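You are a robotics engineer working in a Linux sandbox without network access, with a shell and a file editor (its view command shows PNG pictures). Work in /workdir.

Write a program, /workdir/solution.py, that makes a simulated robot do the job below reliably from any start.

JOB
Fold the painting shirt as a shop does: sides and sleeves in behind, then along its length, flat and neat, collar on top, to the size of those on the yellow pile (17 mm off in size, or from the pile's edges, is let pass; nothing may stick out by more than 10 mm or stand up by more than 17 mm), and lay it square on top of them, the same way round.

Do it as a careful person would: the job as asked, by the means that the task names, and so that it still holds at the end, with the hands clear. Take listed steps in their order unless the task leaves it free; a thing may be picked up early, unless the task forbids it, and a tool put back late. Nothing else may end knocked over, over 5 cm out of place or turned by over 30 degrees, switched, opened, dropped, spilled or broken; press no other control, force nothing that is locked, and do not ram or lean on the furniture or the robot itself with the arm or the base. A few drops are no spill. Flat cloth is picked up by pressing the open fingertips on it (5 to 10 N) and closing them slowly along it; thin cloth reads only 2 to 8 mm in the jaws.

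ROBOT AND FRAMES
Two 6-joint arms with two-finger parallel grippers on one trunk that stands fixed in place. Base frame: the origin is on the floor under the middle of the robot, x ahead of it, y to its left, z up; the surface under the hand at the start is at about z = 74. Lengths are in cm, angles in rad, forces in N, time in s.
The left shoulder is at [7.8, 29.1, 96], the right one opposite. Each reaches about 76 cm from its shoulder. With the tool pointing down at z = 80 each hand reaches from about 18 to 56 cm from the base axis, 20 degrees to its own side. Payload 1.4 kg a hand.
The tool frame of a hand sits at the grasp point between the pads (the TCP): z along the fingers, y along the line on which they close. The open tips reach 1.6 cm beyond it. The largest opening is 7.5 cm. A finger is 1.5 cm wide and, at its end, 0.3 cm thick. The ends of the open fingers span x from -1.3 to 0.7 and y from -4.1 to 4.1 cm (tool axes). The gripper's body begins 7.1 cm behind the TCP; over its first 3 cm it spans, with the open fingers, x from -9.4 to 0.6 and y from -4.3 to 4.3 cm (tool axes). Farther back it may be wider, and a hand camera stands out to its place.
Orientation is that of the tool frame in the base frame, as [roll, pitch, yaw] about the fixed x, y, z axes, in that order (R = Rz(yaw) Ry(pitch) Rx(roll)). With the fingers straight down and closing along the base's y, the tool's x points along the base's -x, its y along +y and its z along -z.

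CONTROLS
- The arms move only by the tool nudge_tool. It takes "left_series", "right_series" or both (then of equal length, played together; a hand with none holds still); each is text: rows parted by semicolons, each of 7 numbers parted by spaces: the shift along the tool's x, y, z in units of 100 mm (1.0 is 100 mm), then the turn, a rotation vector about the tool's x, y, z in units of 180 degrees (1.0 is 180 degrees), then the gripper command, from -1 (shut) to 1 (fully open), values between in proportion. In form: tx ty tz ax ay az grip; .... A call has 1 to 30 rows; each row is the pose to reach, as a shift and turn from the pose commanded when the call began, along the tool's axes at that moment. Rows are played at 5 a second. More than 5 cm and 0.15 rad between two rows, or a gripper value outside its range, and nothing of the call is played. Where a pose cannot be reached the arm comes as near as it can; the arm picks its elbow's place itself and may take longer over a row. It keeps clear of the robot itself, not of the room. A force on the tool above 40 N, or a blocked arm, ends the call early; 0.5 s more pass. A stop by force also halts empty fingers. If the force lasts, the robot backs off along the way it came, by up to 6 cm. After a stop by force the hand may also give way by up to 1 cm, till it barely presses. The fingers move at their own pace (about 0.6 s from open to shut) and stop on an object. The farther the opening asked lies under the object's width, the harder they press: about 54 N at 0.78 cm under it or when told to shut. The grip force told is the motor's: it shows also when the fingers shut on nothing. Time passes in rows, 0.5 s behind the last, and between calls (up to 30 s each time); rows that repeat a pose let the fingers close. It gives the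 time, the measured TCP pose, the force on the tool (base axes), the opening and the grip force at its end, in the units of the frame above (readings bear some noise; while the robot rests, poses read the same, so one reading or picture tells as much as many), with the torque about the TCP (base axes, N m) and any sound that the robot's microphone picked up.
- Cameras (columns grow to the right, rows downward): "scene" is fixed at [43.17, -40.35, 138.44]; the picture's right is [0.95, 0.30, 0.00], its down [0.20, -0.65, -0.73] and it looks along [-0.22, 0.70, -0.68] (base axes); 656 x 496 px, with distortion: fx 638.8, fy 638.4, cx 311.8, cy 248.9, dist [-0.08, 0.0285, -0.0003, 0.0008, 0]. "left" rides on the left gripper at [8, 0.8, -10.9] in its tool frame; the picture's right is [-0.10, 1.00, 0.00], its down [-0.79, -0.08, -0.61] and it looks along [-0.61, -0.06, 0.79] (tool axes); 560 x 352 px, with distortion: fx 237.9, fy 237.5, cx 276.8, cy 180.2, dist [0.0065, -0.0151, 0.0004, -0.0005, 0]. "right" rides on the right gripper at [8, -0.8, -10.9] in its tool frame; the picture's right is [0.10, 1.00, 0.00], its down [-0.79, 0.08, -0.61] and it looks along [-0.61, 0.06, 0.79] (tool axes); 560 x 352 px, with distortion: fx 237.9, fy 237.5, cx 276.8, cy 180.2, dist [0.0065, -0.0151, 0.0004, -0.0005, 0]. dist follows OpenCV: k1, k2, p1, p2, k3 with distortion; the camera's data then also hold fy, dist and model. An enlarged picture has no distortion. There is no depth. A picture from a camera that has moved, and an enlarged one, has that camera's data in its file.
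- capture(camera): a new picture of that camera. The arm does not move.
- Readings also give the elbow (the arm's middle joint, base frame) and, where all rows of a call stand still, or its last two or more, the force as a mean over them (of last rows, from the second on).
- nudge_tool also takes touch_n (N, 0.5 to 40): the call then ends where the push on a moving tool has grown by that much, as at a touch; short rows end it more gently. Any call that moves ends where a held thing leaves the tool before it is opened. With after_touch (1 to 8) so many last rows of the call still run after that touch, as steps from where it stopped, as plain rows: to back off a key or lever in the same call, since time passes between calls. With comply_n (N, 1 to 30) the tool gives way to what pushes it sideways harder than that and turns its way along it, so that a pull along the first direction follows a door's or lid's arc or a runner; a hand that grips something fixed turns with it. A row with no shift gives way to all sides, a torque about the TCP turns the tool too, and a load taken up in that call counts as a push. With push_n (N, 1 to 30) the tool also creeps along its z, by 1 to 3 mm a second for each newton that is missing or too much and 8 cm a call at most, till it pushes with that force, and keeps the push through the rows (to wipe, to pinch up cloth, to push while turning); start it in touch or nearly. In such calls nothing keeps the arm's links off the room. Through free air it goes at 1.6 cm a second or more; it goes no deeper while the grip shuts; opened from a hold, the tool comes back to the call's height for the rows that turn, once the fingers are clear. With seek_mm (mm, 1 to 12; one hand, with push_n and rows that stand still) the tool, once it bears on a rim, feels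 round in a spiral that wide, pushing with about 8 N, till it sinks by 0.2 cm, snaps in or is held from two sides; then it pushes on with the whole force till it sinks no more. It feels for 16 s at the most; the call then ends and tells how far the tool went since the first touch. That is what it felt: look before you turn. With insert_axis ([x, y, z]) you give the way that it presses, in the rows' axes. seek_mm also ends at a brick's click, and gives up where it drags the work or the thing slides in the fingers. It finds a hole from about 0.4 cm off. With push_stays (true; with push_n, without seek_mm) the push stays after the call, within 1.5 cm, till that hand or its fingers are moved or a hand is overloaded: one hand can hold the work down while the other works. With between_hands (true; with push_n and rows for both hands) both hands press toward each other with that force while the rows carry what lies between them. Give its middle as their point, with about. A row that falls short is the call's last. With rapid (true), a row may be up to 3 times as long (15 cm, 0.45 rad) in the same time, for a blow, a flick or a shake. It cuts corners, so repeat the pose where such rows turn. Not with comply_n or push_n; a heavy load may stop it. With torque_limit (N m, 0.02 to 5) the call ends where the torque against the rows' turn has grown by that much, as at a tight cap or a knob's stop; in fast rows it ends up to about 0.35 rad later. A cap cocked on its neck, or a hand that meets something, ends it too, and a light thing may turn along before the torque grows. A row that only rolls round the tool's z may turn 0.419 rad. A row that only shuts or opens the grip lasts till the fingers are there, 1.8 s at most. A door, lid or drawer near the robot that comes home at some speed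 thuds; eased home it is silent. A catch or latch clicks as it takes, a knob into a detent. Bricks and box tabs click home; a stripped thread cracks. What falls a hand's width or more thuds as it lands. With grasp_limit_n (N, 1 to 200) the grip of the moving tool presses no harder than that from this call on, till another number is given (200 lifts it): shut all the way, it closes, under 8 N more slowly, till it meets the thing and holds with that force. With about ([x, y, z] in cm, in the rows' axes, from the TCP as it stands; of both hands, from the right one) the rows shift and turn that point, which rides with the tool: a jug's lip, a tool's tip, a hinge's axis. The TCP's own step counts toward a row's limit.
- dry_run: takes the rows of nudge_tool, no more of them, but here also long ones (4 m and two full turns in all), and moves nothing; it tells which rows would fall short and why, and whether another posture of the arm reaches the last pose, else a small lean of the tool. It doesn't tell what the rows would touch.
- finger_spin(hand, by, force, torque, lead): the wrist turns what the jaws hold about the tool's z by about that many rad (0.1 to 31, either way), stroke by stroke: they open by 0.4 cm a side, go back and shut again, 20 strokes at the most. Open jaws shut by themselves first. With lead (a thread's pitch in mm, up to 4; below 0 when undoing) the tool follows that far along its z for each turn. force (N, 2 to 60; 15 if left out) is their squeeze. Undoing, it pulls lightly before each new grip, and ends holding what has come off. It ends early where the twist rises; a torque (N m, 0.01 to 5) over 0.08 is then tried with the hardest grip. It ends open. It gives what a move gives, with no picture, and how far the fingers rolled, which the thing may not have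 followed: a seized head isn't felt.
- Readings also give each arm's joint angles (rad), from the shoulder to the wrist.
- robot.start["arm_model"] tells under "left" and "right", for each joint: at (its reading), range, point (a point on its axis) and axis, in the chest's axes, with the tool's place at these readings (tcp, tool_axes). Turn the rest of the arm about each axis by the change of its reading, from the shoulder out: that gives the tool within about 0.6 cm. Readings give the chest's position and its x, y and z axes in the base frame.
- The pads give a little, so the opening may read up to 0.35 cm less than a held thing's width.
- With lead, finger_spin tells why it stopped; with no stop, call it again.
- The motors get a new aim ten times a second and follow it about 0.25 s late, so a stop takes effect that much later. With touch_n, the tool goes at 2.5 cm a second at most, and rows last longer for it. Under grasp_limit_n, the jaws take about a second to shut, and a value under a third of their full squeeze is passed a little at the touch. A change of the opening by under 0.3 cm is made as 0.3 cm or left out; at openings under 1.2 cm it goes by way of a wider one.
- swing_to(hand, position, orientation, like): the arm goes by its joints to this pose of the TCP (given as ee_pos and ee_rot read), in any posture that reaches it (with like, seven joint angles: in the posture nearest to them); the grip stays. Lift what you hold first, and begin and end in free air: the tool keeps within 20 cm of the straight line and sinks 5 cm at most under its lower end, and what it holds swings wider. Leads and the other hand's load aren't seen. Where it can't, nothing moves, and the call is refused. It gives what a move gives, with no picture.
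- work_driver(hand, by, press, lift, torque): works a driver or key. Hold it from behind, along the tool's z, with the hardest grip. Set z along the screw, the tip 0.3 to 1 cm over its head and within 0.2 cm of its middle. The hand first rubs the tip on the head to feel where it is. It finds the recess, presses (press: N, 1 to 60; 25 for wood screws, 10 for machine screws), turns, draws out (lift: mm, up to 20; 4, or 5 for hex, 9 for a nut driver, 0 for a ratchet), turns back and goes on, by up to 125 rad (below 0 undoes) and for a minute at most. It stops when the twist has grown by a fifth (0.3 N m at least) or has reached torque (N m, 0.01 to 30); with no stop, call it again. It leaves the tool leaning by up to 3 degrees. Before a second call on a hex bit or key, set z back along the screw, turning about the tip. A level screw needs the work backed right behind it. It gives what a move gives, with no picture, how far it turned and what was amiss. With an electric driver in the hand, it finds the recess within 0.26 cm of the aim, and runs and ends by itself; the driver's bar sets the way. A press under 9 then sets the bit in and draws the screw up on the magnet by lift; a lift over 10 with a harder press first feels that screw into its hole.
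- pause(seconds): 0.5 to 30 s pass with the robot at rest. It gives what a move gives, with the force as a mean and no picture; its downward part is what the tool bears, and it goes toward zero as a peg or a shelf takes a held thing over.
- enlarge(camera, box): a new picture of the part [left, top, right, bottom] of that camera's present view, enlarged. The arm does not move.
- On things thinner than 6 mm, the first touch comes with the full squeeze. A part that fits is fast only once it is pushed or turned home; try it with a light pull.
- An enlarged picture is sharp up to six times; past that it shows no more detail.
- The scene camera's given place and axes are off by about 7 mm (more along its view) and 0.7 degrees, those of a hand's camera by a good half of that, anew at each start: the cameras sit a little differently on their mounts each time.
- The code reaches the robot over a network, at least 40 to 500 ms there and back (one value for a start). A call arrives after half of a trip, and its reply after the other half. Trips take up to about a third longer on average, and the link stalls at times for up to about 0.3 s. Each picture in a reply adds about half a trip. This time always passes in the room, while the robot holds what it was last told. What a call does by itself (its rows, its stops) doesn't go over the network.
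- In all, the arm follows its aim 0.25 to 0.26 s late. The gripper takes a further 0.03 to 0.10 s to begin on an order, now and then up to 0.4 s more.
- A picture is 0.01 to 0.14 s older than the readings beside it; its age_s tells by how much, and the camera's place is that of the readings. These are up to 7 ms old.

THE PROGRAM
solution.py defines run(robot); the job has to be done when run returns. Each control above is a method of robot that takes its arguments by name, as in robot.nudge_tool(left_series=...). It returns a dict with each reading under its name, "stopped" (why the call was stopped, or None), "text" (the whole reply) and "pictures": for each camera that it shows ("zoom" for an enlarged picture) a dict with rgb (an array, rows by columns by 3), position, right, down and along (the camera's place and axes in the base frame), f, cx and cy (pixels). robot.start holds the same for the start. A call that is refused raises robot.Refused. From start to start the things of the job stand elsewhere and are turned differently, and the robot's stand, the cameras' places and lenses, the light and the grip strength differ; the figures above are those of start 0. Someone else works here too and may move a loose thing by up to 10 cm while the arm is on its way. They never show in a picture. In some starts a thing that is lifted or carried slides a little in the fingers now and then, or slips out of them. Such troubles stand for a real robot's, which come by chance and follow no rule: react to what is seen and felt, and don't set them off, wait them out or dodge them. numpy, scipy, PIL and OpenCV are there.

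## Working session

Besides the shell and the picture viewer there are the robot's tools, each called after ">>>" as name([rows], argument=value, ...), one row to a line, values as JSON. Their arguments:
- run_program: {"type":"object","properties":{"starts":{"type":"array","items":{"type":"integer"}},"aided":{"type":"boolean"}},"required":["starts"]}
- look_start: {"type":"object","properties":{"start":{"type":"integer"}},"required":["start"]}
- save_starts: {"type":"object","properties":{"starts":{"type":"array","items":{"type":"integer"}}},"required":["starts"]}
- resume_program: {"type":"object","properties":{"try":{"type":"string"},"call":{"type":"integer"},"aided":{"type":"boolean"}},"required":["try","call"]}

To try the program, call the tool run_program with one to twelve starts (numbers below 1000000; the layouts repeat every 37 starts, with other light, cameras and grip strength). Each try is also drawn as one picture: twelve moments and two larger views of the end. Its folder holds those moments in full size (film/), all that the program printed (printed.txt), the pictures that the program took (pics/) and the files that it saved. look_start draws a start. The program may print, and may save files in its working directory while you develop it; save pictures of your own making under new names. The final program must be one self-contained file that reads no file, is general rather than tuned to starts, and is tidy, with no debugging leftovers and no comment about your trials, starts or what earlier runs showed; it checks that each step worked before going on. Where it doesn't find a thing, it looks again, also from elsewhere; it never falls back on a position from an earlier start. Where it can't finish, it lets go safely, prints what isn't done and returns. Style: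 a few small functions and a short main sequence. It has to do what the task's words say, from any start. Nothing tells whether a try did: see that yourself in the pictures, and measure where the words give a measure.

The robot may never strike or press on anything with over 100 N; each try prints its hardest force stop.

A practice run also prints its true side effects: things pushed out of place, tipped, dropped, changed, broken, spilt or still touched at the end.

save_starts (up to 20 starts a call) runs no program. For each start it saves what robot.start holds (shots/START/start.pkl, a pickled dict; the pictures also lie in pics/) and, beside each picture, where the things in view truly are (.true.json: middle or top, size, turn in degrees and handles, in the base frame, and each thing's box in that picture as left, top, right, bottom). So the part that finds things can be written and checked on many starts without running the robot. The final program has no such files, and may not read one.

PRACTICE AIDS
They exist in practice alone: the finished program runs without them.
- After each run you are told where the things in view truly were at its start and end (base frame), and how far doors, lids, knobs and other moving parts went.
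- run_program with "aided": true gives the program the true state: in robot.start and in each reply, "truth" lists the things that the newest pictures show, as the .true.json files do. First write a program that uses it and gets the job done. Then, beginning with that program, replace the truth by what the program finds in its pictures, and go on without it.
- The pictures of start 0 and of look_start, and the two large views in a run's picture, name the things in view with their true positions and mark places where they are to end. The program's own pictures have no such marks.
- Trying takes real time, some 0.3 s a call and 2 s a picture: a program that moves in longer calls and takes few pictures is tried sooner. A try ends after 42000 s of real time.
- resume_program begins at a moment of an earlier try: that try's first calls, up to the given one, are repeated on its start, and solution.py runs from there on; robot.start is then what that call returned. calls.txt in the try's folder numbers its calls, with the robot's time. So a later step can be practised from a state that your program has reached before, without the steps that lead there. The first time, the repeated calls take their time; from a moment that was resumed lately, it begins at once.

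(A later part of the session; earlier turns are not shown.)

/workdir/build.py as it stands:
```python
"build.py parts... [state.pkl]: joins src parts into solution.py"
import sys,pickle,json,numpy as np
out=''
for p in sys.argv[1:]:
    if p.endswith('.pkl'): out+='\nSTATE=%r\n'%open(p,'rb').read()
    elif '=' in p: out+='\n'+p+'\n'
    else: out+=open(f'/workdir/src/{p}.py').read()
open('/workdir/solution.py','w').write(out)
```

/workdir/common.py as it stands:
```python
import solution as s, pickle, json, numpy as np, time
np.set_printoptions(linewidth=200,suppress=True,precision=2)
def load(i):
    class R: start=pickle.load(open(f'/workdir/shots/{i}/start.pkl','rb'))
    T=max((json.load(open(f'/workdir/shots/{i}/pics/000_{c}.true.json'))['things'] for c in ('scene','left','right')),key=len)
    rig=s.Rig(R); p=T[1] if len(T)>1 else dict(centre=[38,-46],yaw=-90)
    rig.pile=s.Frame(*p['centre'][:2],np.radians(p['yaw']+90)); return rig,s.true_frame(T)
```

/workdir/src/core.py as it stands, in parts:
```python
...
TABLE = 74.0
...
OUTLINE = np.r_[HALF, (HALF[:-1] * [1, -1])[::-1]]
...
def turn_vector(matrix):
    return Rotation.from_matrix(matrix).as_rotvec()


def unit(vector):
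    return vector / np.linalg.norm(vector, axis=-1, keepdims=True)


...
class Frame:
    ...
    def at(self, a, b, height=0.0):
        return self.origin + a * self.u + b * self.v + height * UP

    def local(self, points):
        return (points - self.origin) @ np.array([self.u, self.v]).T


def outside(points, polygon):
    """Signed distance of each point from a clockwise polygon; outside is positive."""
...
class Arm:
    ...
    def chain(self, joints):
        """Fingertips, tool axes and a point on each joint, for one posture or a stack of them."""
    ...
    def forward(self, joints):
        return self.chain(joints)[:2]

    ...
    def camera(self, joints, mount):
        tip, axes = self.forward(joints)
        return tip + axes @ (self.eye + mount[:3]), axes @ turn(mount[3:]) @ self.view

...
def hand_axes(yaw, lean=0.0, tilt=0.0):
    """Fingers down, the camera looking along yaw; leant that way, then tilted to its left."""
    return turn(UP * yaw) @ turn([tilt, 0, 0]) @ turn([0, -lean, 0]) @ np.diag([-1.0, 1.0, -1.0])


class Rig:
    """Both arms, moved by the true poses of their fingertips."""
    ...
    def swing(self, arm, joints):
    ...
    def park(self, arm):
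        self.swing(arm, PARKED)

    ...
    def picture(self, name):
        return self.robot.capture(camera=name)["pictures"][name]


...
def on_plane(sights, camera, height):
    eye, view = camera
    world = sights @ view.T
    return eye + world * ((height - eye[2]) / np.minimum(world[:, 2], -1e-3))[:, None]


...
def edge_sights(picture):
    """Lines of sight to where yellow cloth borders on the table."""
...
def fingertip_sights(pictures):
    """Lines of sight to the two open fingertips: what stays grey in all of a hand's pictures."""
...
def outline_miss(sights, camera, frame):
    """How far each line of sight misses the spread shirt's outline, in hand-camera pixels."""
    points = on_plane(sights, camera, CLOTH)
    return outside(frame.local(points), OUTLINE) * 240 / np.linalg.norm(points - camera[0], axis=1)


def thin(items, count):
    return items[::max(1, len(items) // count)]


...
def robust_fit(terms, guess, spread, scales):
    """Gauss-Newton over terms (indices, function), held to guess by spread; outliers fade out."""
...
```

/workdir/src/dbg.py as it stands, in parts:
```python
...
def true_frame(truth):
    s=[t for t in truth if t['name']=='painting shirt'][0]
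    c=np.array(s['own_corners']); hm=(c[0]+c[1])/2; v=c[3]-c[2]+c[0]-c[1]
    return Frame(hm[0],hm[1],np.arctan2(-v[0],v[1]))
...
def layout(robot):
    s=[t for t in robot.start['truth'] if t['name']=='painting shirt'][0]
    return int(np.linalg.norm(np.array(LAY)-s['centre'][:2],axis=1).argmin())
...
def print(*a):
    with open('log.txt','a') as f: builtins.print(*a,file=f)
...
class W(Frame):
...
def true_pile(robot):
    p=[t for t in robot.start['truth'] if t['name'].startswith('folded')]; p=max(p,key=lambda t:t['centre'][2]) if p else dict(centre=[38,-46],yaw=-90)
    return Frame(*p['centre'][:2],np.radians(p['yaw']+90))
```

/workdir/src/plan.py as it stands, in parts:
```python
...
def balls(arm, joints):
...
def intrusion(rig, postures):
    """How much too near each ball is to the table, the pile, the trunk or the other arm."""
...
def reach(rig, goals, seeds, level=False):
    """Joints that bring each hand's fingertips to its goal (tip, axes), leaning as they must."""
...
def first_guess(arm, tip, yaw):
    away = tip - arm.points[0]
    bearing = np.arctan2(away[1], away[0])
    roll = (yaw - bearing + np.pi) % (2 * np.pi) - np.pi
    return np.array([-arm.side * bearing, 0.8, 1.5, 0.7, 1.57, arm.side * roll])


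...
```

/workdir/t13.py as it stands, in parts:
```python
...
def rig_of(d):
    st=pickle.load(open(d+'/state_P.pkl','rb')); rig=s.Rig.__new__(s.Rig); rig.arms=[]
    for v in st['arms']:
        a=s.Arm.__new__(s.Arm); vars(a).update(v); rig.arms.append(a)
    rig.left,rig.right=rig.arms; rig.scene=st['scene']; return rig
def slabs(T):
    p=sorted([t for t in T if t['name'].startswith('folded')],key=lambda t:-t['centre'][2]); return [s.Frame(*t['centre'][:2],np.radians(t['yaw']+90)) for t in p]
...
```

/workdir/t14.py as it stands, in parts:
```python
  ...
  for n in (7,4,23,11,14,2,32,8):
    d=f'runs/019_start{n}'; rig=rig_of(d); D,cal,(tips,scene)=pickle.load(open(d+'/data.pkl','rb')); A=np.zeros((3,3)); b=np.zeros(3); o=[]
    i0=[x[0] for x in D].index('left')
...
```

```bash
cd /workdir && cat > t15.py <<'E'
from t14 import *
import sys
H=np.array([(-11,0),(-10.6,7.6),(-9.8,8.4),(-3,8.9),(8.1,9.05),(9.2,7.9),(9.8,6),(11,4.9),(10,3),(9.7,0)]); SLAB=np.r_[H,(H[1:-1]*[1,-1])[::-1]]
def pile_miss(sights,cam,Fs):
    m=[]
    for F,z in zip(Fs,(77.3,75.2)):
        P=s.on_plane(sights,cam,z); m.append(s.outside(F.local(P),SLAB))
    return np.min(m,0)*240/np.linalg.norm(P-cam[0],axis=1)
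deg=np.radians(1); OUT=[]
for n in (7,4,23,11,14,2,32,8):
    d=f'runs/019_start{n}'; rig=rig_of(d); D,cal,(tips,scene)=pickle.load(open(d+'/data.pkl','rb')); S=load(n)[1]
    V=[(nm,q,si,None) for nm,q,si in cal]+[(nm,q,s.edge_sights(p),slabs(T)) for nm,q,p,T in D if len(slabs(T))==2]
    for nm,q,si,Fs in V:
        a=getattr(rig,nm); cam=a.camera(q+a.offset,a.mount)
        s1=s.thin(si[abs(s.outline_miss(si,cam,S))<18],60); s2=s.thin(si[abs(pile_miss(si,cam,Fs))<18],40) if Fs else []
        def f(x):
            cam=a.camera(q+x,a.mount); return np.r_[s.outline_miss(s1,cam,S),pile_miss(s2,cam,Fs) if len(s2) else []]
        x=s.robust_fit([(np.arange(6),f)],a.offset,np.ones(6)*3*deg,(10,5,3,2,1,1,1))
        m=f(x); J=np.array([f(x+e)-m for e in np.eye(6)*1e-6])/1e-6*deg; N=(J/(1+m*m))@J.T*(.25 if not Fs else .1)
        OUT.append((n,nm,q,x/deg,N,Fs is not None))
pickle.dump(OUT,open('pics/errs.pkl','wb'))
for o in OUT:
    if o[0] in (14,32) and o[1]=='right': print(o[0],int(o[5]),o[2].round(2),o[3].round(1),np.sqrt(np.diag(np.linalg.inv(o[4]))).round(1))
E
OMP_NUM_THREADS=1 python t15.py
```

```text
14 0 [ 1.18 -0.3   2.21  0.72  2.13 -1.47] [-3.   1.4 -0.6  2.2 -2.9 -0. ] [2.5 4.3 5.4 4.1 2.4 1.9]
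14 0 [ 0.92  0.27  1.68  0.82  1.9  -1.68] [-3.   1.6 -1.1  3.3 -3.   1.1] [1.3 2.  3.2 2.3 1.5 0.8]
14 0 [ 1.12  0.58  1.39  1.02  2.15 -0.46] [-2.7  1.4 -1.1  3.1 -2.2  1.7] [0.7 0.9 1.6 1.3 0.8 1.2]
14 0 [0.85 0.68 0.84 1.45 1.82 1.02] [-2.3  1.5 -1.3  3.2 -2.2  2.3] [0.5 2.2 3.8 2.1 0.5 0.7]
14 0 [0.58 1.07 0.54 1.42 1.57 0.92] [-1.8  2.1 -1.2  4.3 -2.7  1.9] [0.3 3.6 7.  3.7 0.4 0.7]
14 0 [0.32 0.69 1.16 1.22 1.19 1.66] [-2.1  2.3 -3.2  4.2 -2.3  2.5] [0.6 2.  3.4 2.2 0.7 0.7]
14 0 [ 0.15 -0.14  1.89  1.01  1.04  1.61] [-1.7  1.9 -1.6  2.9 -2.3  2.4] [1.7 2.  2.4 1.5 1.4 2. ]
14 1 [-0.22  0.2   1.22  1.44  1.72 -0.24] [-1.2  2.7 -3.4  4.1 -3.1  3.2] [0.9 4.2 6.  3.2 0.8 1.3]
14 1 [-0.62  0.18  1.25  1.48  1.35  0.96] [-1.5  3.3 -3.3  3.4 -4.2  4.1] [11.9 10.3 16.2  9.4 10.  12. ]
14 1 [-0.06  0.24  1.15  1.47  1.86 -0.84] [-1.3  4.4 -5.6  4.6 -3.   1.7] [0.6 2.3 3.8 2.4 0.6 0.7]
14 1 [-0.5   0.16  1.28  1.48  1.51  0.3 ] [-0.9  2.7 -2.4  2.6 -3.5  4.5] [1.6 4.8 7.6 4.7 1.3 2.1]
14 1 [-0.4   0.26  1.13  1.45  1.79 -0.44] [-1.5  5.2 -7.5  6.2 -3.7  2.4] [0.9 3.3 4.7 2.5 0.8 1.1]
14 1 [-0.82  0.25  1.15  1.48  1.38  0.78] [-1.9  2.5 -0.5  1.2 -4.9  3.5] [16.9 26.2 39.2 25.7 15.6 15.7]
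14 1 [-0.26  0.3   1.07  1.47  1.9  -1.04] [-1.2  4.1 -5.6  4.9 -3.2  2.1] [0.5 2.6 3.9 2.2 0.5 0.6]
14 1 [-0.68  0.23  1.18  1.48  1.57  0.1 ] [-1.6  3.1 -2.   2.1 -4.6  2.8] [1.9 4.2 7.3 4.6 1.7 2.3]
14 1 [-0.22  0.2   1.21  1.45  1.72 -0.23] [-1.5  3.4 -4.3  4.3 -3.2  3. ] [0.9 3.9 5.7 3.1 0.8 1.1]
14 1 [-0.62  0.18  1.25  1.48  1.35  0.96] [ 0.   2.4 -2.3  2.6 -2.8  5.6] [ 9.8 11.5 15.9 10.4  8.4  9. ]
14 1 [-0.06  0.24  1.14  1.47  1.86 -0.84] [-1.4  4.4 -6.   4.9 -3.1  2.2] [0.6 2.6 4.1 2.4 0.6 0.7]
14 1 [-0.5   0.16  1.29  1.48  1.51  0.3 ] [-1.7  4.2 -3.9  3.3 -4.1  3.5] [1.6 4.8 7.8 4.9 1.3 2.1]
32 0 [ 1.13 -0.39  2.26  0.76  2.1  -1.46] [-3.   1.9 -0.3  1.2 -0.8 -6.3] [1.1 1.2 1.8 1.4 0.9 1. ]
32 0 [ 0.87  0.21  1.76  0.82  1.88 -1.68] [-1.9  2.9 -3.2  4.2 -0.  -4.6] [0.9 0.9 1.6 1.2 0.9 0.7]
32 0 [ 1.08  0.48  1.52  0.97  2.13 -0.46] [-1.7  2.6 -2.9  3.9  0.6 -4.7] [0.8 1.  1.9 1.5 0.8 1.2]
32 0 [0.82 0.63 0.91 1.44 1.84 0.89] [-1.1  2.9 -4.   4.8  0.9 -3.7] [0.6 2.2 3.8 2.2 0.5 0.8]
32 0 [0.51 0.88 0.89 1.28 1.56 0.91] [-0.9  1.3 -1.6  3.8  0.6 -3.3] [0.4 2.5 4.8 3.  0.4 0.7]
32 0 [0.26 0.61 1.29 1.17 1.2  1.64] [-0.7  3.1 -4.8  5.4  0.4 -2.7] [0.7 1.9 3.2 2.  0.8 0.8]
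32 0 [ 0.03 -0.2   1.96  1.03  1.    1.61] [-0.6  2.3 -1.   2.5 -0.4 -2.8] [14.5 12.  13.  10.9 12.6 13. ]
32 1 [-0.33  0.    1.53  1.44  1.69 -0.2 ] [ 1.2  2.5 -2.6  4.1 -0.6 -1.3] [1.1 2.9 3.1 1.5 0.7 1.4]
32 1 [-0.11 -0.24  1.64  1.48  1.85 -1.52] [-2.2  3.4 -2.1  2.5 -2.3 -4.4] [3.1 3.3 3.5 1.9 1.9 2.8]
32 1 [-0.14 -0.03  1.51  1.47  1.85 -0.91] [ 0.7  2.7 -2.7  3.9 -0.6 -1.2] [0.9 1.6 2.  1.3 0.6 1. ]
32 1 [-0.64 -0.01  1.57  1.48  1.53  0.24] [ 1.8  5.2 -4.8  4.7 -0.9 -0.1] [1.2 3.4 4.4 2.7 0.7 1.5]
32 1 [-0.58  0.05  1.43  1.44  1.76 -0.46] [ 1.7  1.6 -1.3  3.9 -0.7 -0.3] [1.2 3.9 4.  1.6 0.8 1.6]
32 1 [-1.03  0.06  1.42  1.48  1.4   0.66] [ 0.   2.8  0.9  1.  -2.3 -1.4] [ 8.9  8.8 11.8  6.9  6.1 10.2]
32 1 [-0.42  0.03  1.4   1.47  1.85 -1.07] [ 0.4  3.1 -2.5  3.7 -1.4 -1.8] [1.1 1.6 2.2 1.5 0.7 1.1]
32 1 [-0.86  0.06  1.44  1.48  1.6   0.  ] [ 0.1  3.  -0.8  2.3 -1.9 -2.8] [1.2 3.3 4.5 2.8 0.9 1.4]
32 1 [-0.33 -0.    1.53  1.43  1.69 -0.2 ] [ 1.   2.5 -2.3  4.  -0.8 -1.3] [1.1 2.7 2.9 1.4 0.7 1.4]
32 1 [-0.11 -0.24  1.63  1.48  1.86 -1.51] [-1.6  3.5 -2.5  2.8 -1.9 -4.1] [2.7 3.4 3.6 1.9 1.7 2.5]
32 1 [-0.15 -0.03  1.51  1.47  1.84 -0.91] [ 0.5  2.9 -2.8  3.8 -0.7 -1.5] [0.9 1.6 2.  1.3 0.6 1. ]
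32 1 [-0.64 -0.02  1.57  1.48  1.53  0.24] [ 1.3  4.8 -3.9  4.2 -1.  -0.6] [1.5 3.2 3.8 2.3 0.9 1.8]
```

```bash
cd /workdir && cat > t16.py <<'E'
from t13 import *
from scipy.optimize import minimize
from scipy.linalg import block_diag
O=pickle.load(open('pics/errs.pkl','rb')); deg=np.radians(1); G=[]
for n in (7,4,23,11,14,2,32,8):
  rig=rig_of(f'runs/019_start{n}')
  for a in rig.arms:
    V=[o for o in O if o[0]==n and o[1]==a.name]; F={}; L=[]; y=[]; last=s.PARKED
    for _,_,q,x,N,pile in V:
        tip,ax,pts=a.chain(q); J=np.zeros((6,6))
        for j in range(6):
            t2,a2=a.forward(q+1e-6*np.eye(6)[j]); J[:,j]=np.r_[t2-tip,s.turn_vector(a2@ax.T)]/1e-6*deg
        Ji=np.linalg.inv(J); E=np.eye(6)
        def pot(q):
            t,r,p=a.chain(q); return 1.2*(p[1,2]+p[2,2])/2+1*(p[2,2]+p[3,2])/2+.4*p[3,2]+.4*p[4,2]+.4*p[5,2]+.8*(t+r@[-3,0,-12])[2]
        tau=np.array([pot(q+1e-6*e)-pot(q) for e in E])/1e-6/10
        f={}
        for j in range(6):
            f['c%d'%j]=E[:,j:j+1]; f['gain%d'%j]=E[:,j:j+1]*(q[j]-[0,.3,1.3,1.2,1.57,0][j]); f['s1_%d'%j]=E[:,j:j+1]*[np.sin(q[j]),np.cos(q[j])]; f['s2_%d'%j]=E[:,j:j+1]*[np.sin(2*q[j]),np.cos(2*q[j])]
            f['dir%d'%j]=E[:,j:j+1]*np.sign(q[j]-last[j])
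            if j: f['g%d'%j]=E[:,j:j+1]*tau[j]; f['gb%d'%j]=E[:,j:j+1]*np.tanh(tau[j]/.1)
        f['base']=Ji[:,:3]; f['basetilt']=Ji@np.array([np.r_[np.cross(e,tip-pts[0]),e]*deg for e in np.eye(3)[:2]]).T
        f['mountp']=Ji[:,:3]@ax; f['mountr']=Ji[:,3:]@ax*deg
        f['len']=Ji[:,:3]@np.array([s.unit(pts[2]-pts[1]),s.unit(pts[3]-pts[2])]).T
        last=q; w,U=np.linalg.eigh(N); W=(U*np.sqrt(np.maximum(w,0))).T; L.append(W); y.append(W@x)
        for k in f: F.setdefault(k,[]).append(W@f[k])
    K={k:(lambda A:A@A.T)(np.vstack(v)) for k,v in F.items()}
    for j in range(6): K['play%d'%j]=block_diag(*[np.outer(W[:,j],W[:,j]) for W in L])
    K['noise']=np.eye(6*len(V)); G.append((K,np.concatenate(y)))
def fit(keys):
    def nll(p):
        t=0; g=np.zeros(len(p))
        for K,y in G:
            C=sum(np.exp(2*v)*K[k] for k,v in zip(keys,p)); Ci=np.linalg.inv(C); al=Ci@y; t+=.5*(y@al+np.linalg.slogdet(C)[1]); M=Ci-np.outer(al,al)
            g+=[np.exp(2*v)*(M*K[k]).sum() for k,v in zip(keys,p)]
        return t,g
    r=minimize(nll,np.full(len(keys),-.7),jac=True,method='L-BFGS-B',bounds=[(-5,3)]*len(keys),options=dict(maxiter=80)); print('%.0f'%r.fun,' '.join('%s=%.2f'%(k,np.exp(v)) for k,v in zip(keys,r.x) if v>-3.5),'\n')
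allk=sorted(G[0][0]); sel=lambda *p:[k for k in allk if k.startswith(('c','play','noise','mount')+p)]
for p in ((),('gain',),('s1',),('s2',),('base',),('dir',),('g1','g2','g3','g4','g5','gb'),('',)): print(p); fit(sel(*p))
E
OMP_NUM_THREADS=1 python t16.py
```

```text
()
2113 c0=0.78 c1=1.47 c2=1.61 c3=2.54 c4=1.43 c5=2.03 mountp=0.23 noise=0.43 play0=0.61 play1=0.42 play3=0.58 play4=0.68 play5=1.57 

('gain',)
1963 c0=0.75 c1=1.36 c2=1.41 c3=2.28 c4=1.42 c5=2.03 gain0=0.94 gain1=0.85 gain2=0.35 gain3=0.50 gain4=0.17 gain5=0.73 mountp=0.04 noise=0.50 play0=0.26 play1=0.27 play3=0.56 play4=0.53 play5=1.50 

('s1',)
1940 c0=0.52 c1=1.27 c2=0.55 c3=2.15 c4=1.24 c5=2.14 mountr=0.11 noise=0.50 play0=0.25 play1=0.23 play3=0.55 play4=0.48 play5=1.35 s1_0=0.96 s1_1=0.84 s1_2=1.00 s1_3=0.61 s1_4=0.56 s1_5=1.24 

('s2',)
1939 c0=0.69 c1=1.48 c2=1.33 c3=2.29 c4=1.35 c5=1.99 mountp=0.06 mountr=0.17 noise=0.50 play0=0.25 play1=0.23 play3=0.56 play4=0.39 play5=1.35 s2_0=0.64 s2_1=0.42 s2_2=0.36 s2_3=0.25 s2_4=0.76 s2_5=1.03 

('base',)
1787 base=0.57 basetilt=0.78 c0=0.53 c1=1.48 c2=0.54 c3=2.49 c4=1.41 c5=2.28 mountp=0.04 mountr=0.17 noise=0.45 play0=0.21 play1=0.21 play3=0.51 play4=0.32 play5=1.44 

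('dir',)
2016 c0=0.80 c1=1.46 c2=1.76 c3=2.74 c4=1.44 c5=2.07 dir2=0.13 dir3=0.07 dir4=0.26 dir5=1.18 mountp=0.28 noise=0.47 play0=0.48 play1=0.40 play3=0.57 play4=0.64 play5=0.83 

('g1', 'g2', 'g3', 'g4', 'g5', 'gb')
2062 c0=0.78 c1=1.54 c2=1.14 c3=1.03 c4=1.45 c5=1.99 g1=0.10 g4=0.05 g5=0.55 gb1=1.54 gb2=1.14 gb3=2.19 gb4=0.15 gb5=2.22 mountp=0.14 noise=0.44 play0=0.60 play1=0.30 play2=0.12 play3=0.58 play4=0.66 play5=1.39 

('',)
1581 base=0.53 basetilt=0.77 c0=0.56 c1=1.07 c2=0.06 c3=1.03 c4=1.35 c5=2.29 dir0=0.06 dir3=0.14 dir4=0.26 dir5=1.08 g4=0.05 g5=0.52 gain1=0.06 gain2=0.06 gain3=0.04 gb1=1.07 gb2=0.06 gb3=2.16 gb5=0.49 len=0.07 mountr=0.23 noise=0.45 play0=0.17 play1=0.18 play3=0.49 play4=0.16 play5=0.59 s1_1=0.04 s1_2=0.10 s2_0=0.22 s2_1=0.06 s2_2=0.23 s2_4=0.25 s2_5=0.34 
```

```bash
cd /workdir && cat > src/e10.py <<'E'
def run(robot):
    rig=Rig(robot); rig.pile=true_pile(robot); S=true_frame(robot.start['truth']); r=np.random.default_rng(layout(robot)); D=[]
    for a in rig.arms: D.append((a.name,a.joints,a.joints,a.joints,edge_sights(robot.start['pictures'][a.name])))
    for a in rig.arms: rig.park(a)
    tips=[]
    for a in rig.arms:
        pics=[]
        while len(pics)<45:
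            tip=np.array([r.uniform(20,65),r.uniform(-30,35)+5*a.side,TABLE+r.uniform(12,30)]); yaw=r.uniform(-np.pi,np.pi)
            ax=hand_axes(yaw,*r.normal(0,.35,2)); P,miss=reach(rig,{a:(tip,ax)},{a:first_guess(a,tip,yaw)})
            eye,view=a.camera(P[a],a.mount); Y=(np.array([S.at(*p) for p in OUTLINE[[0,1,3,5,11,13,15,16]]])-eye)@view; n=Y[:,:2]/np.maximum(Y[:,2:],1e-3)
            if miss>1 or ((abs(n[:,0])<1.1)&(n[:,1]>-.72)&(n[:,1]<.1)).sum()<5: continue
            last=a.joints
            try: rig.swing(a,P[a])
            except (robot.Refused,Failed): continue
            pics.append(rig.picture(a.name)); D.append((a.name,a.joints,last,P[a],edge_sights(pics[-1])))
        tips.append(fingertip_sights(pics)); rig.park(a)
    pickle.dump((D,tips,robot.start),open('data.pkl','wb'))
E
python build.py core plan see dbg e10
```

```text
(no output)
```

>>> run_program(starts=[0,6,9,13,20,23,27,31], aided=true)

```text
start 0: the program ran to its end; ended at 184 s after 184 calls; force stops 0; side effects: none; picture: runs/020_start0/film.png
truly, at the start (base frame, cm): painting shirt middle [44.9, 9.9, 74.2], its own corners (two of the hem, then the upper outer ends) [[18.2, 20.0, 74.2], [26.8, -12.2, 74.2], [62.5, -11.6, 74.3], [49.5, 37.2, 74.3]], the middle of its top edge [64.5, 15.1, 74.2], 100% lying open; folded painting shirt middle [33.4, -36.1, 77.1], turned -114.0 degrees; folded painting shirt middle [34.3, -35.6, 75.0], turned -116.0 degrees
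truly, at the end (base frame, cm): painting shirt middle [44.9, 9.9, 74.2], its own corners (two of the hem, then the upper outer ends) [[18.2, 20.0, 74.2], [26.8, -12.2, 74.2], [62.5, -11.6, 74.3], [49.5, 37.2, 74.3]], the middle of its top edge [64.5, 15.1, 74.2], 100% lying open; folded painting shirt middle [33.4, -36.1, 77.1], turned -114.0 degrees; folded painting shirt middle [34.3, -35.6, 75.0], turned -116.0 degrees

start 6: the program ran to its end; ended at 177 s after 185 calls; force stops 1, the hardest at 134 N; side effects: none; picture: runs/020_start6/film.png
truly, at the start (base frame, cm): painting shirt middle [46.9, 5.5, 74.2], its own corners (two of the hem, then the upper outer ends) [[24.2, 22.7, 74.2], [23.3, -10.5, 74.2], [57.7, -20.0, 74.3], [59.0, 30.4, 74.3]], the middle of its top edge [67.2, 5.0, 74.2], 100% lying open; folded painting shirt middle [44.1, -38.4, 77.1], turned -95.0 degrees; folded painting shirt middle [45.1, -38.5, 75.0], turned -97.0 degrees
truly, at the end (base frame, cm): painting shirt middle [46.9, 5.5, 74.2], its own corners (two of the hem, then the upper outer ends) [[24.2, 22.7, 74.2], [23.3, -10.5, 74.2], [57.7, -20.0, 74.3], [59.0, 30.4, 74.3]], the middle of its top edge [67.2, 5.0, 74.2], 100% lying open; folded painting shirt middle [44.1, -38.4, 77.1], turned -95.0 degrees; folded painting shirt middle [45.1, -38.5, 75.0], turned -97.0 degrees

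start 9: the program ran to its end; ended at 244 s after 184 calls; force stops 0; side effects: none; picture: runs/020_start9/film.png
truly, at the start (base frame, cm): painting shirt middle [44.8, 6.5, 74.2], its own corners (two of the hem, then the upper outer ends) [[23.1, 25.0, 74.2], [20.4, -8.2, 74.2], [54.2, -19.5, 74.3], [58.3, 30.8, 74.3]], the middle of its top edge [65.0, 4.9, 74.2], 100% lying open; folded painting shirt middle [33.3, -33.7, 77.1], turned -81.0 degrees; folded painting shirt middle [34.4, -32.6, 75.0], turned -84.0 degrees
truly, at the end (base frame, cm): painting shirt middle [44.8, 6.5, 74.2], its own corners (two of the hem, then the upper outer ends) [[23.1, 25.0, 74.2], [20.4, -8.2, 74.2], [54.2, -19.5, 74.3], [58.3, 30.8, 74.3]], the middle of its top edge [65.0, 4.9, 74.2], 100% lying open; folded painting shirt middle [33.3, -33.7, 77.1], turned -81.0 degrees; folded painting shirt middle [34.4, -32.6, 75.0], turned -84.0 degrees

start 13: the program ran to its end; ended at 183 s after 184 calls; force stops 0; side effects: none; picture: runs/020_start13/film.png
truly, at the start (base frame, cm): painting shirt middle [49.1, 2.1, 74.2], its own corners (two of the hem, then the upper outer ends) [[24.5, 16.5, 74.2], [27.6, -16.7, 74.2], [62.9, -22.0, 74.3], [58.2, 28.3, 74.3]], the middle of its top edge [69.3, 4.0, 74.2], 100% lying open; folded painting shirt middle [37.8, -43.6, 77.1], turned -78.0 degrees; folded painting shirt middle [38.8, -42.4, 75.0], turned -80.0 degrees
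truly, at the end (base frame, cm): painting shirt middle [49.1, 2.1, 74.2], its own corners (two of the hem, then the upper outer ends) [[24.5, 16.5, 74.2], [27.6, -16.7, 74.2], [62.9, -22.0, 74.3], [58.2, 28.3, 74.3]], the middle of its top edge [69.3, 4.0, 74.2], 100% lying open; folded painting shirt middle [37.8, -43.6, 77.1], turned -78.0 degrees; folded painting shirt middle [38.8, -42.4, 75.0], turned -80.0 degrees

start 20: the program ran to its end; ended at 192 s after 185 calls; force stops 0; side effects: none; picture: runs/020_start20/film.png
truly, at the start (base frame, cm): painting shirt middle [42.2, 13.9, 74.2], its own corners (two of the hem, then the upper outer ends) [[20.3, 32.2, 74.2], [17.9, -1.0, 74.2], [51.8, -12.1, 74.3], [55.5, 38.2, 74.3]], the middle of its top edge [62.4, 12.4, 74.2], 100% lying open; folded painting shirt middle [36.1, -37.0, 77.1], turned -87.0 degrees; folded painting shirt middle [37.2, -36.4, 75.0], turned -90.0 degrees
truly, at the end (base frame, cm): painting shirt middle [42.2, 13.9, 74.2], its own corners (two of the hem, then the upper outer ends) [[20.3, 32.2, 74.2], [17.9, -1.0, 74.2], [51.8, -12.1, 74.3], [55.5, 38.2, 74.3]], the middle of its top edge [62.4, 12.4, 74.2], 100% lying open; folded painting shirt middle [36.1, -37.0, 77.1], turned -87.0 degrees; folded painting shirt middle [37.2, -36.4, 75.0], turned -90.0 degrees

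start 23: the program ran to its end; ended at 244 s after 185 calls; force stops 0; side effects: none; picture: runs/020_start23/film.png
truly, at the start (base frame, cm): painting shirt middle [43.9, 2.6, 74.2], its own corners (two of the hem, then the upper outer ends) [[18.6, 15.8, 74.2], [23.3, -17.1, 74.2], [58.8, -20.8, 74.3], [51.7, 29.2, 74.3]], the middle of its top edge [64.0, 5.5, 74.2], 100% lying open; folded painting shirt middle [31.0, -32.4, 77.1], turned -90.0 degrees; folded painting shirt middle [32.0, -32.1, 75.0], turned -92.0 degrees
truly, at the end (base frame, cm): painting shirt middle [43.9, 2.6, 74.2], its own corners (two of the hem, then the upper outer ends) [[18.6, 15.8, 74.2], [23.3, -17.1, 74.2], [58.8, -20.8, 74.3], [51.7, 29.2, 74.3]], the middle of its top edge [64.0, 5.5, 74.2], 100% lying open; folded painting shirt middle [31.0, -32.4, 77.1], turned -90.0 degrees; folded painting shirt middle [32.0, -32.1, 75.0], turned -92.0 degrees

start 27: the program ran to its end; ended at 210 s after 185 calls; force stops 1, the hardest at 75 N; side effects: none; picture: runs/020_start27/film.png
truly, at the start (base frame, cm): painting shirt middle [46.9, 2.2, 74.2], its own corners (two of the hem, then the upper outer ends) [[22.5, 17.0, 74.2], [25.2, -16.2, 74.2], [60.4, -22.0, 74.3], [56.3, 28.3, 74.3]], the middle of its top edge [67.1, 3.9, 74.2], 100% lying open; folded painting shirt middle [39.0, -41.1, 77.1], turned -93.0 degrees; folded painting shirt middle [40.0, -41.1, 75.0], turned -96.0 degrees
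truly, at the end (base frame, cm): painting shirt middle [46.9, 2.2, 74.2], its own corners (two of the hem, then the upper outer ends) [[22.5, 17.0, 74.2], [25.2, -16.2, 74.2], [60.4, -22.0, 74.3], [56.3, 28.3, 74.3]], the middle of its top edge [67.1, 3.9, 74.2], 100% lying open; folded painting shirt middle [39.0, -41.1, 77.1], turned -93.0 degrees; folded painting shirt middle [40.0, -41.1, 75.0], turned -96.0 degrees

start 31: the program ran to its end; ended at 187 s after 184 calls; force stops 0; side effects: none; picture: runs/020_start31/film.png
truly, at the start (base frame, cm): painting shirt middle [46.0, 4.4, 74.2], its own corners (two of the hem, then the upper outer ends) [[21.5, 19.0, 74.2], [24.4, -14.2, 74.2], [59.6, -19.8, 74.3], [55.3, 30.5, 74.3]], the middle of its top edge [66.2, 6.1, 74.2], 100% lying open; folded painting shirt middle [37.5, -32.8, 77.1], turned -84.0 degrees; folded painting shirt middle [38.7, -32.0, 75.0], turned -87.0 degrees
truly, at the end (base frame, cm): painting shirt middle [46.0, 4.4, 74.2], its own corners (two of the hem, then the upper outer ends) [[21.5, 19.0, 74.2], [24.4, -14.2, 74.2], [59.6, -19.8, 74.3], [55.3, 30.5, 74.3]], the middle of its top edge [66.2, 6.1, 74.2], 100% lying open; folded painting shirt middle [37.5, -32.8, 77.1], turned -84.0 degrees; folded painting shirt middle [38.7, -32.0, 75.0], turned -87.0 degrees
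```

```bash
cd /workdir && ls runs/020_start6; for n in 6 27; do cat runs/020_start$n/log.txt | cut -c1-600; grep -n -i -B2 -A2 "stop\|force" runs/020_start$n/calls.txt | cut -c1-300| head -12; done; cat > t17.py <<'E'
from common import *
for n in (6,27):
    D,tips,st=pickle.load(open(f'runs/020_start{n}/data.pkl','rb')); rig,S=load(n)
    for i,(nm,q,last,aim,si) in enumerate(D):
        if abs(q-aim).max()>.1:
            a=getattr(rig,nm); print(n,i,nm,'last',last,'now',q,'aim',aim,'share',(q-last)/(aim-last)); print('  tips',a.forward(last)[0],a.forward(q)[0],a.forward(aim)[0])
            Q=np.linspace(last,aim,11); print('  low',(s.balls(a,Q)[...,2]-s.RADII).min(1),a.forward(Q)[0][:,2],'intr',s.intrusion(rig,{a:Q}).max(1))
E
python t17.py
```

```text
calls.txt
data.pkl
film
film.png
log.txt
pics
printed.txt
solution.py
STOP stopped (right hand): the force on the tool passed its limit at 134 N (the readings are from after the stop); the commanded pose is now the measured one ['left_ft_force: [1.1, 0.8, -0.4]', 'left_grip_width: 7.49', 'left_finger_force: 0.0', 'right_ft_force: [3.8, 5.4, 10.3]', 'right_grip_width: 7.49', 'right_finger_force: 0.0', 'stopped (right hand): the force on the tool passed its limit at 134 N (the readings are from after the stop); the commanded pose is now the measured one']
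STOP stopped (left hand): the force on the tool passed its limit at 75 N (the readings are from after the stop); the commanded pose is now the measured one ['left_ft_force: [4.9, 4.2, -1.4]', 'left_grip_width: 7.49', 'left_finger_force: 0.0', 'right_ft_force: [2.0, 0.1, -0.4]', 'right_grip_width: 7.49', 'right_finger_force: 0.0', 'stopped (left hand): the force on the tool passed its limit at 75 N (the readings are from after the stop); the commanded pose is now the measured one']
```

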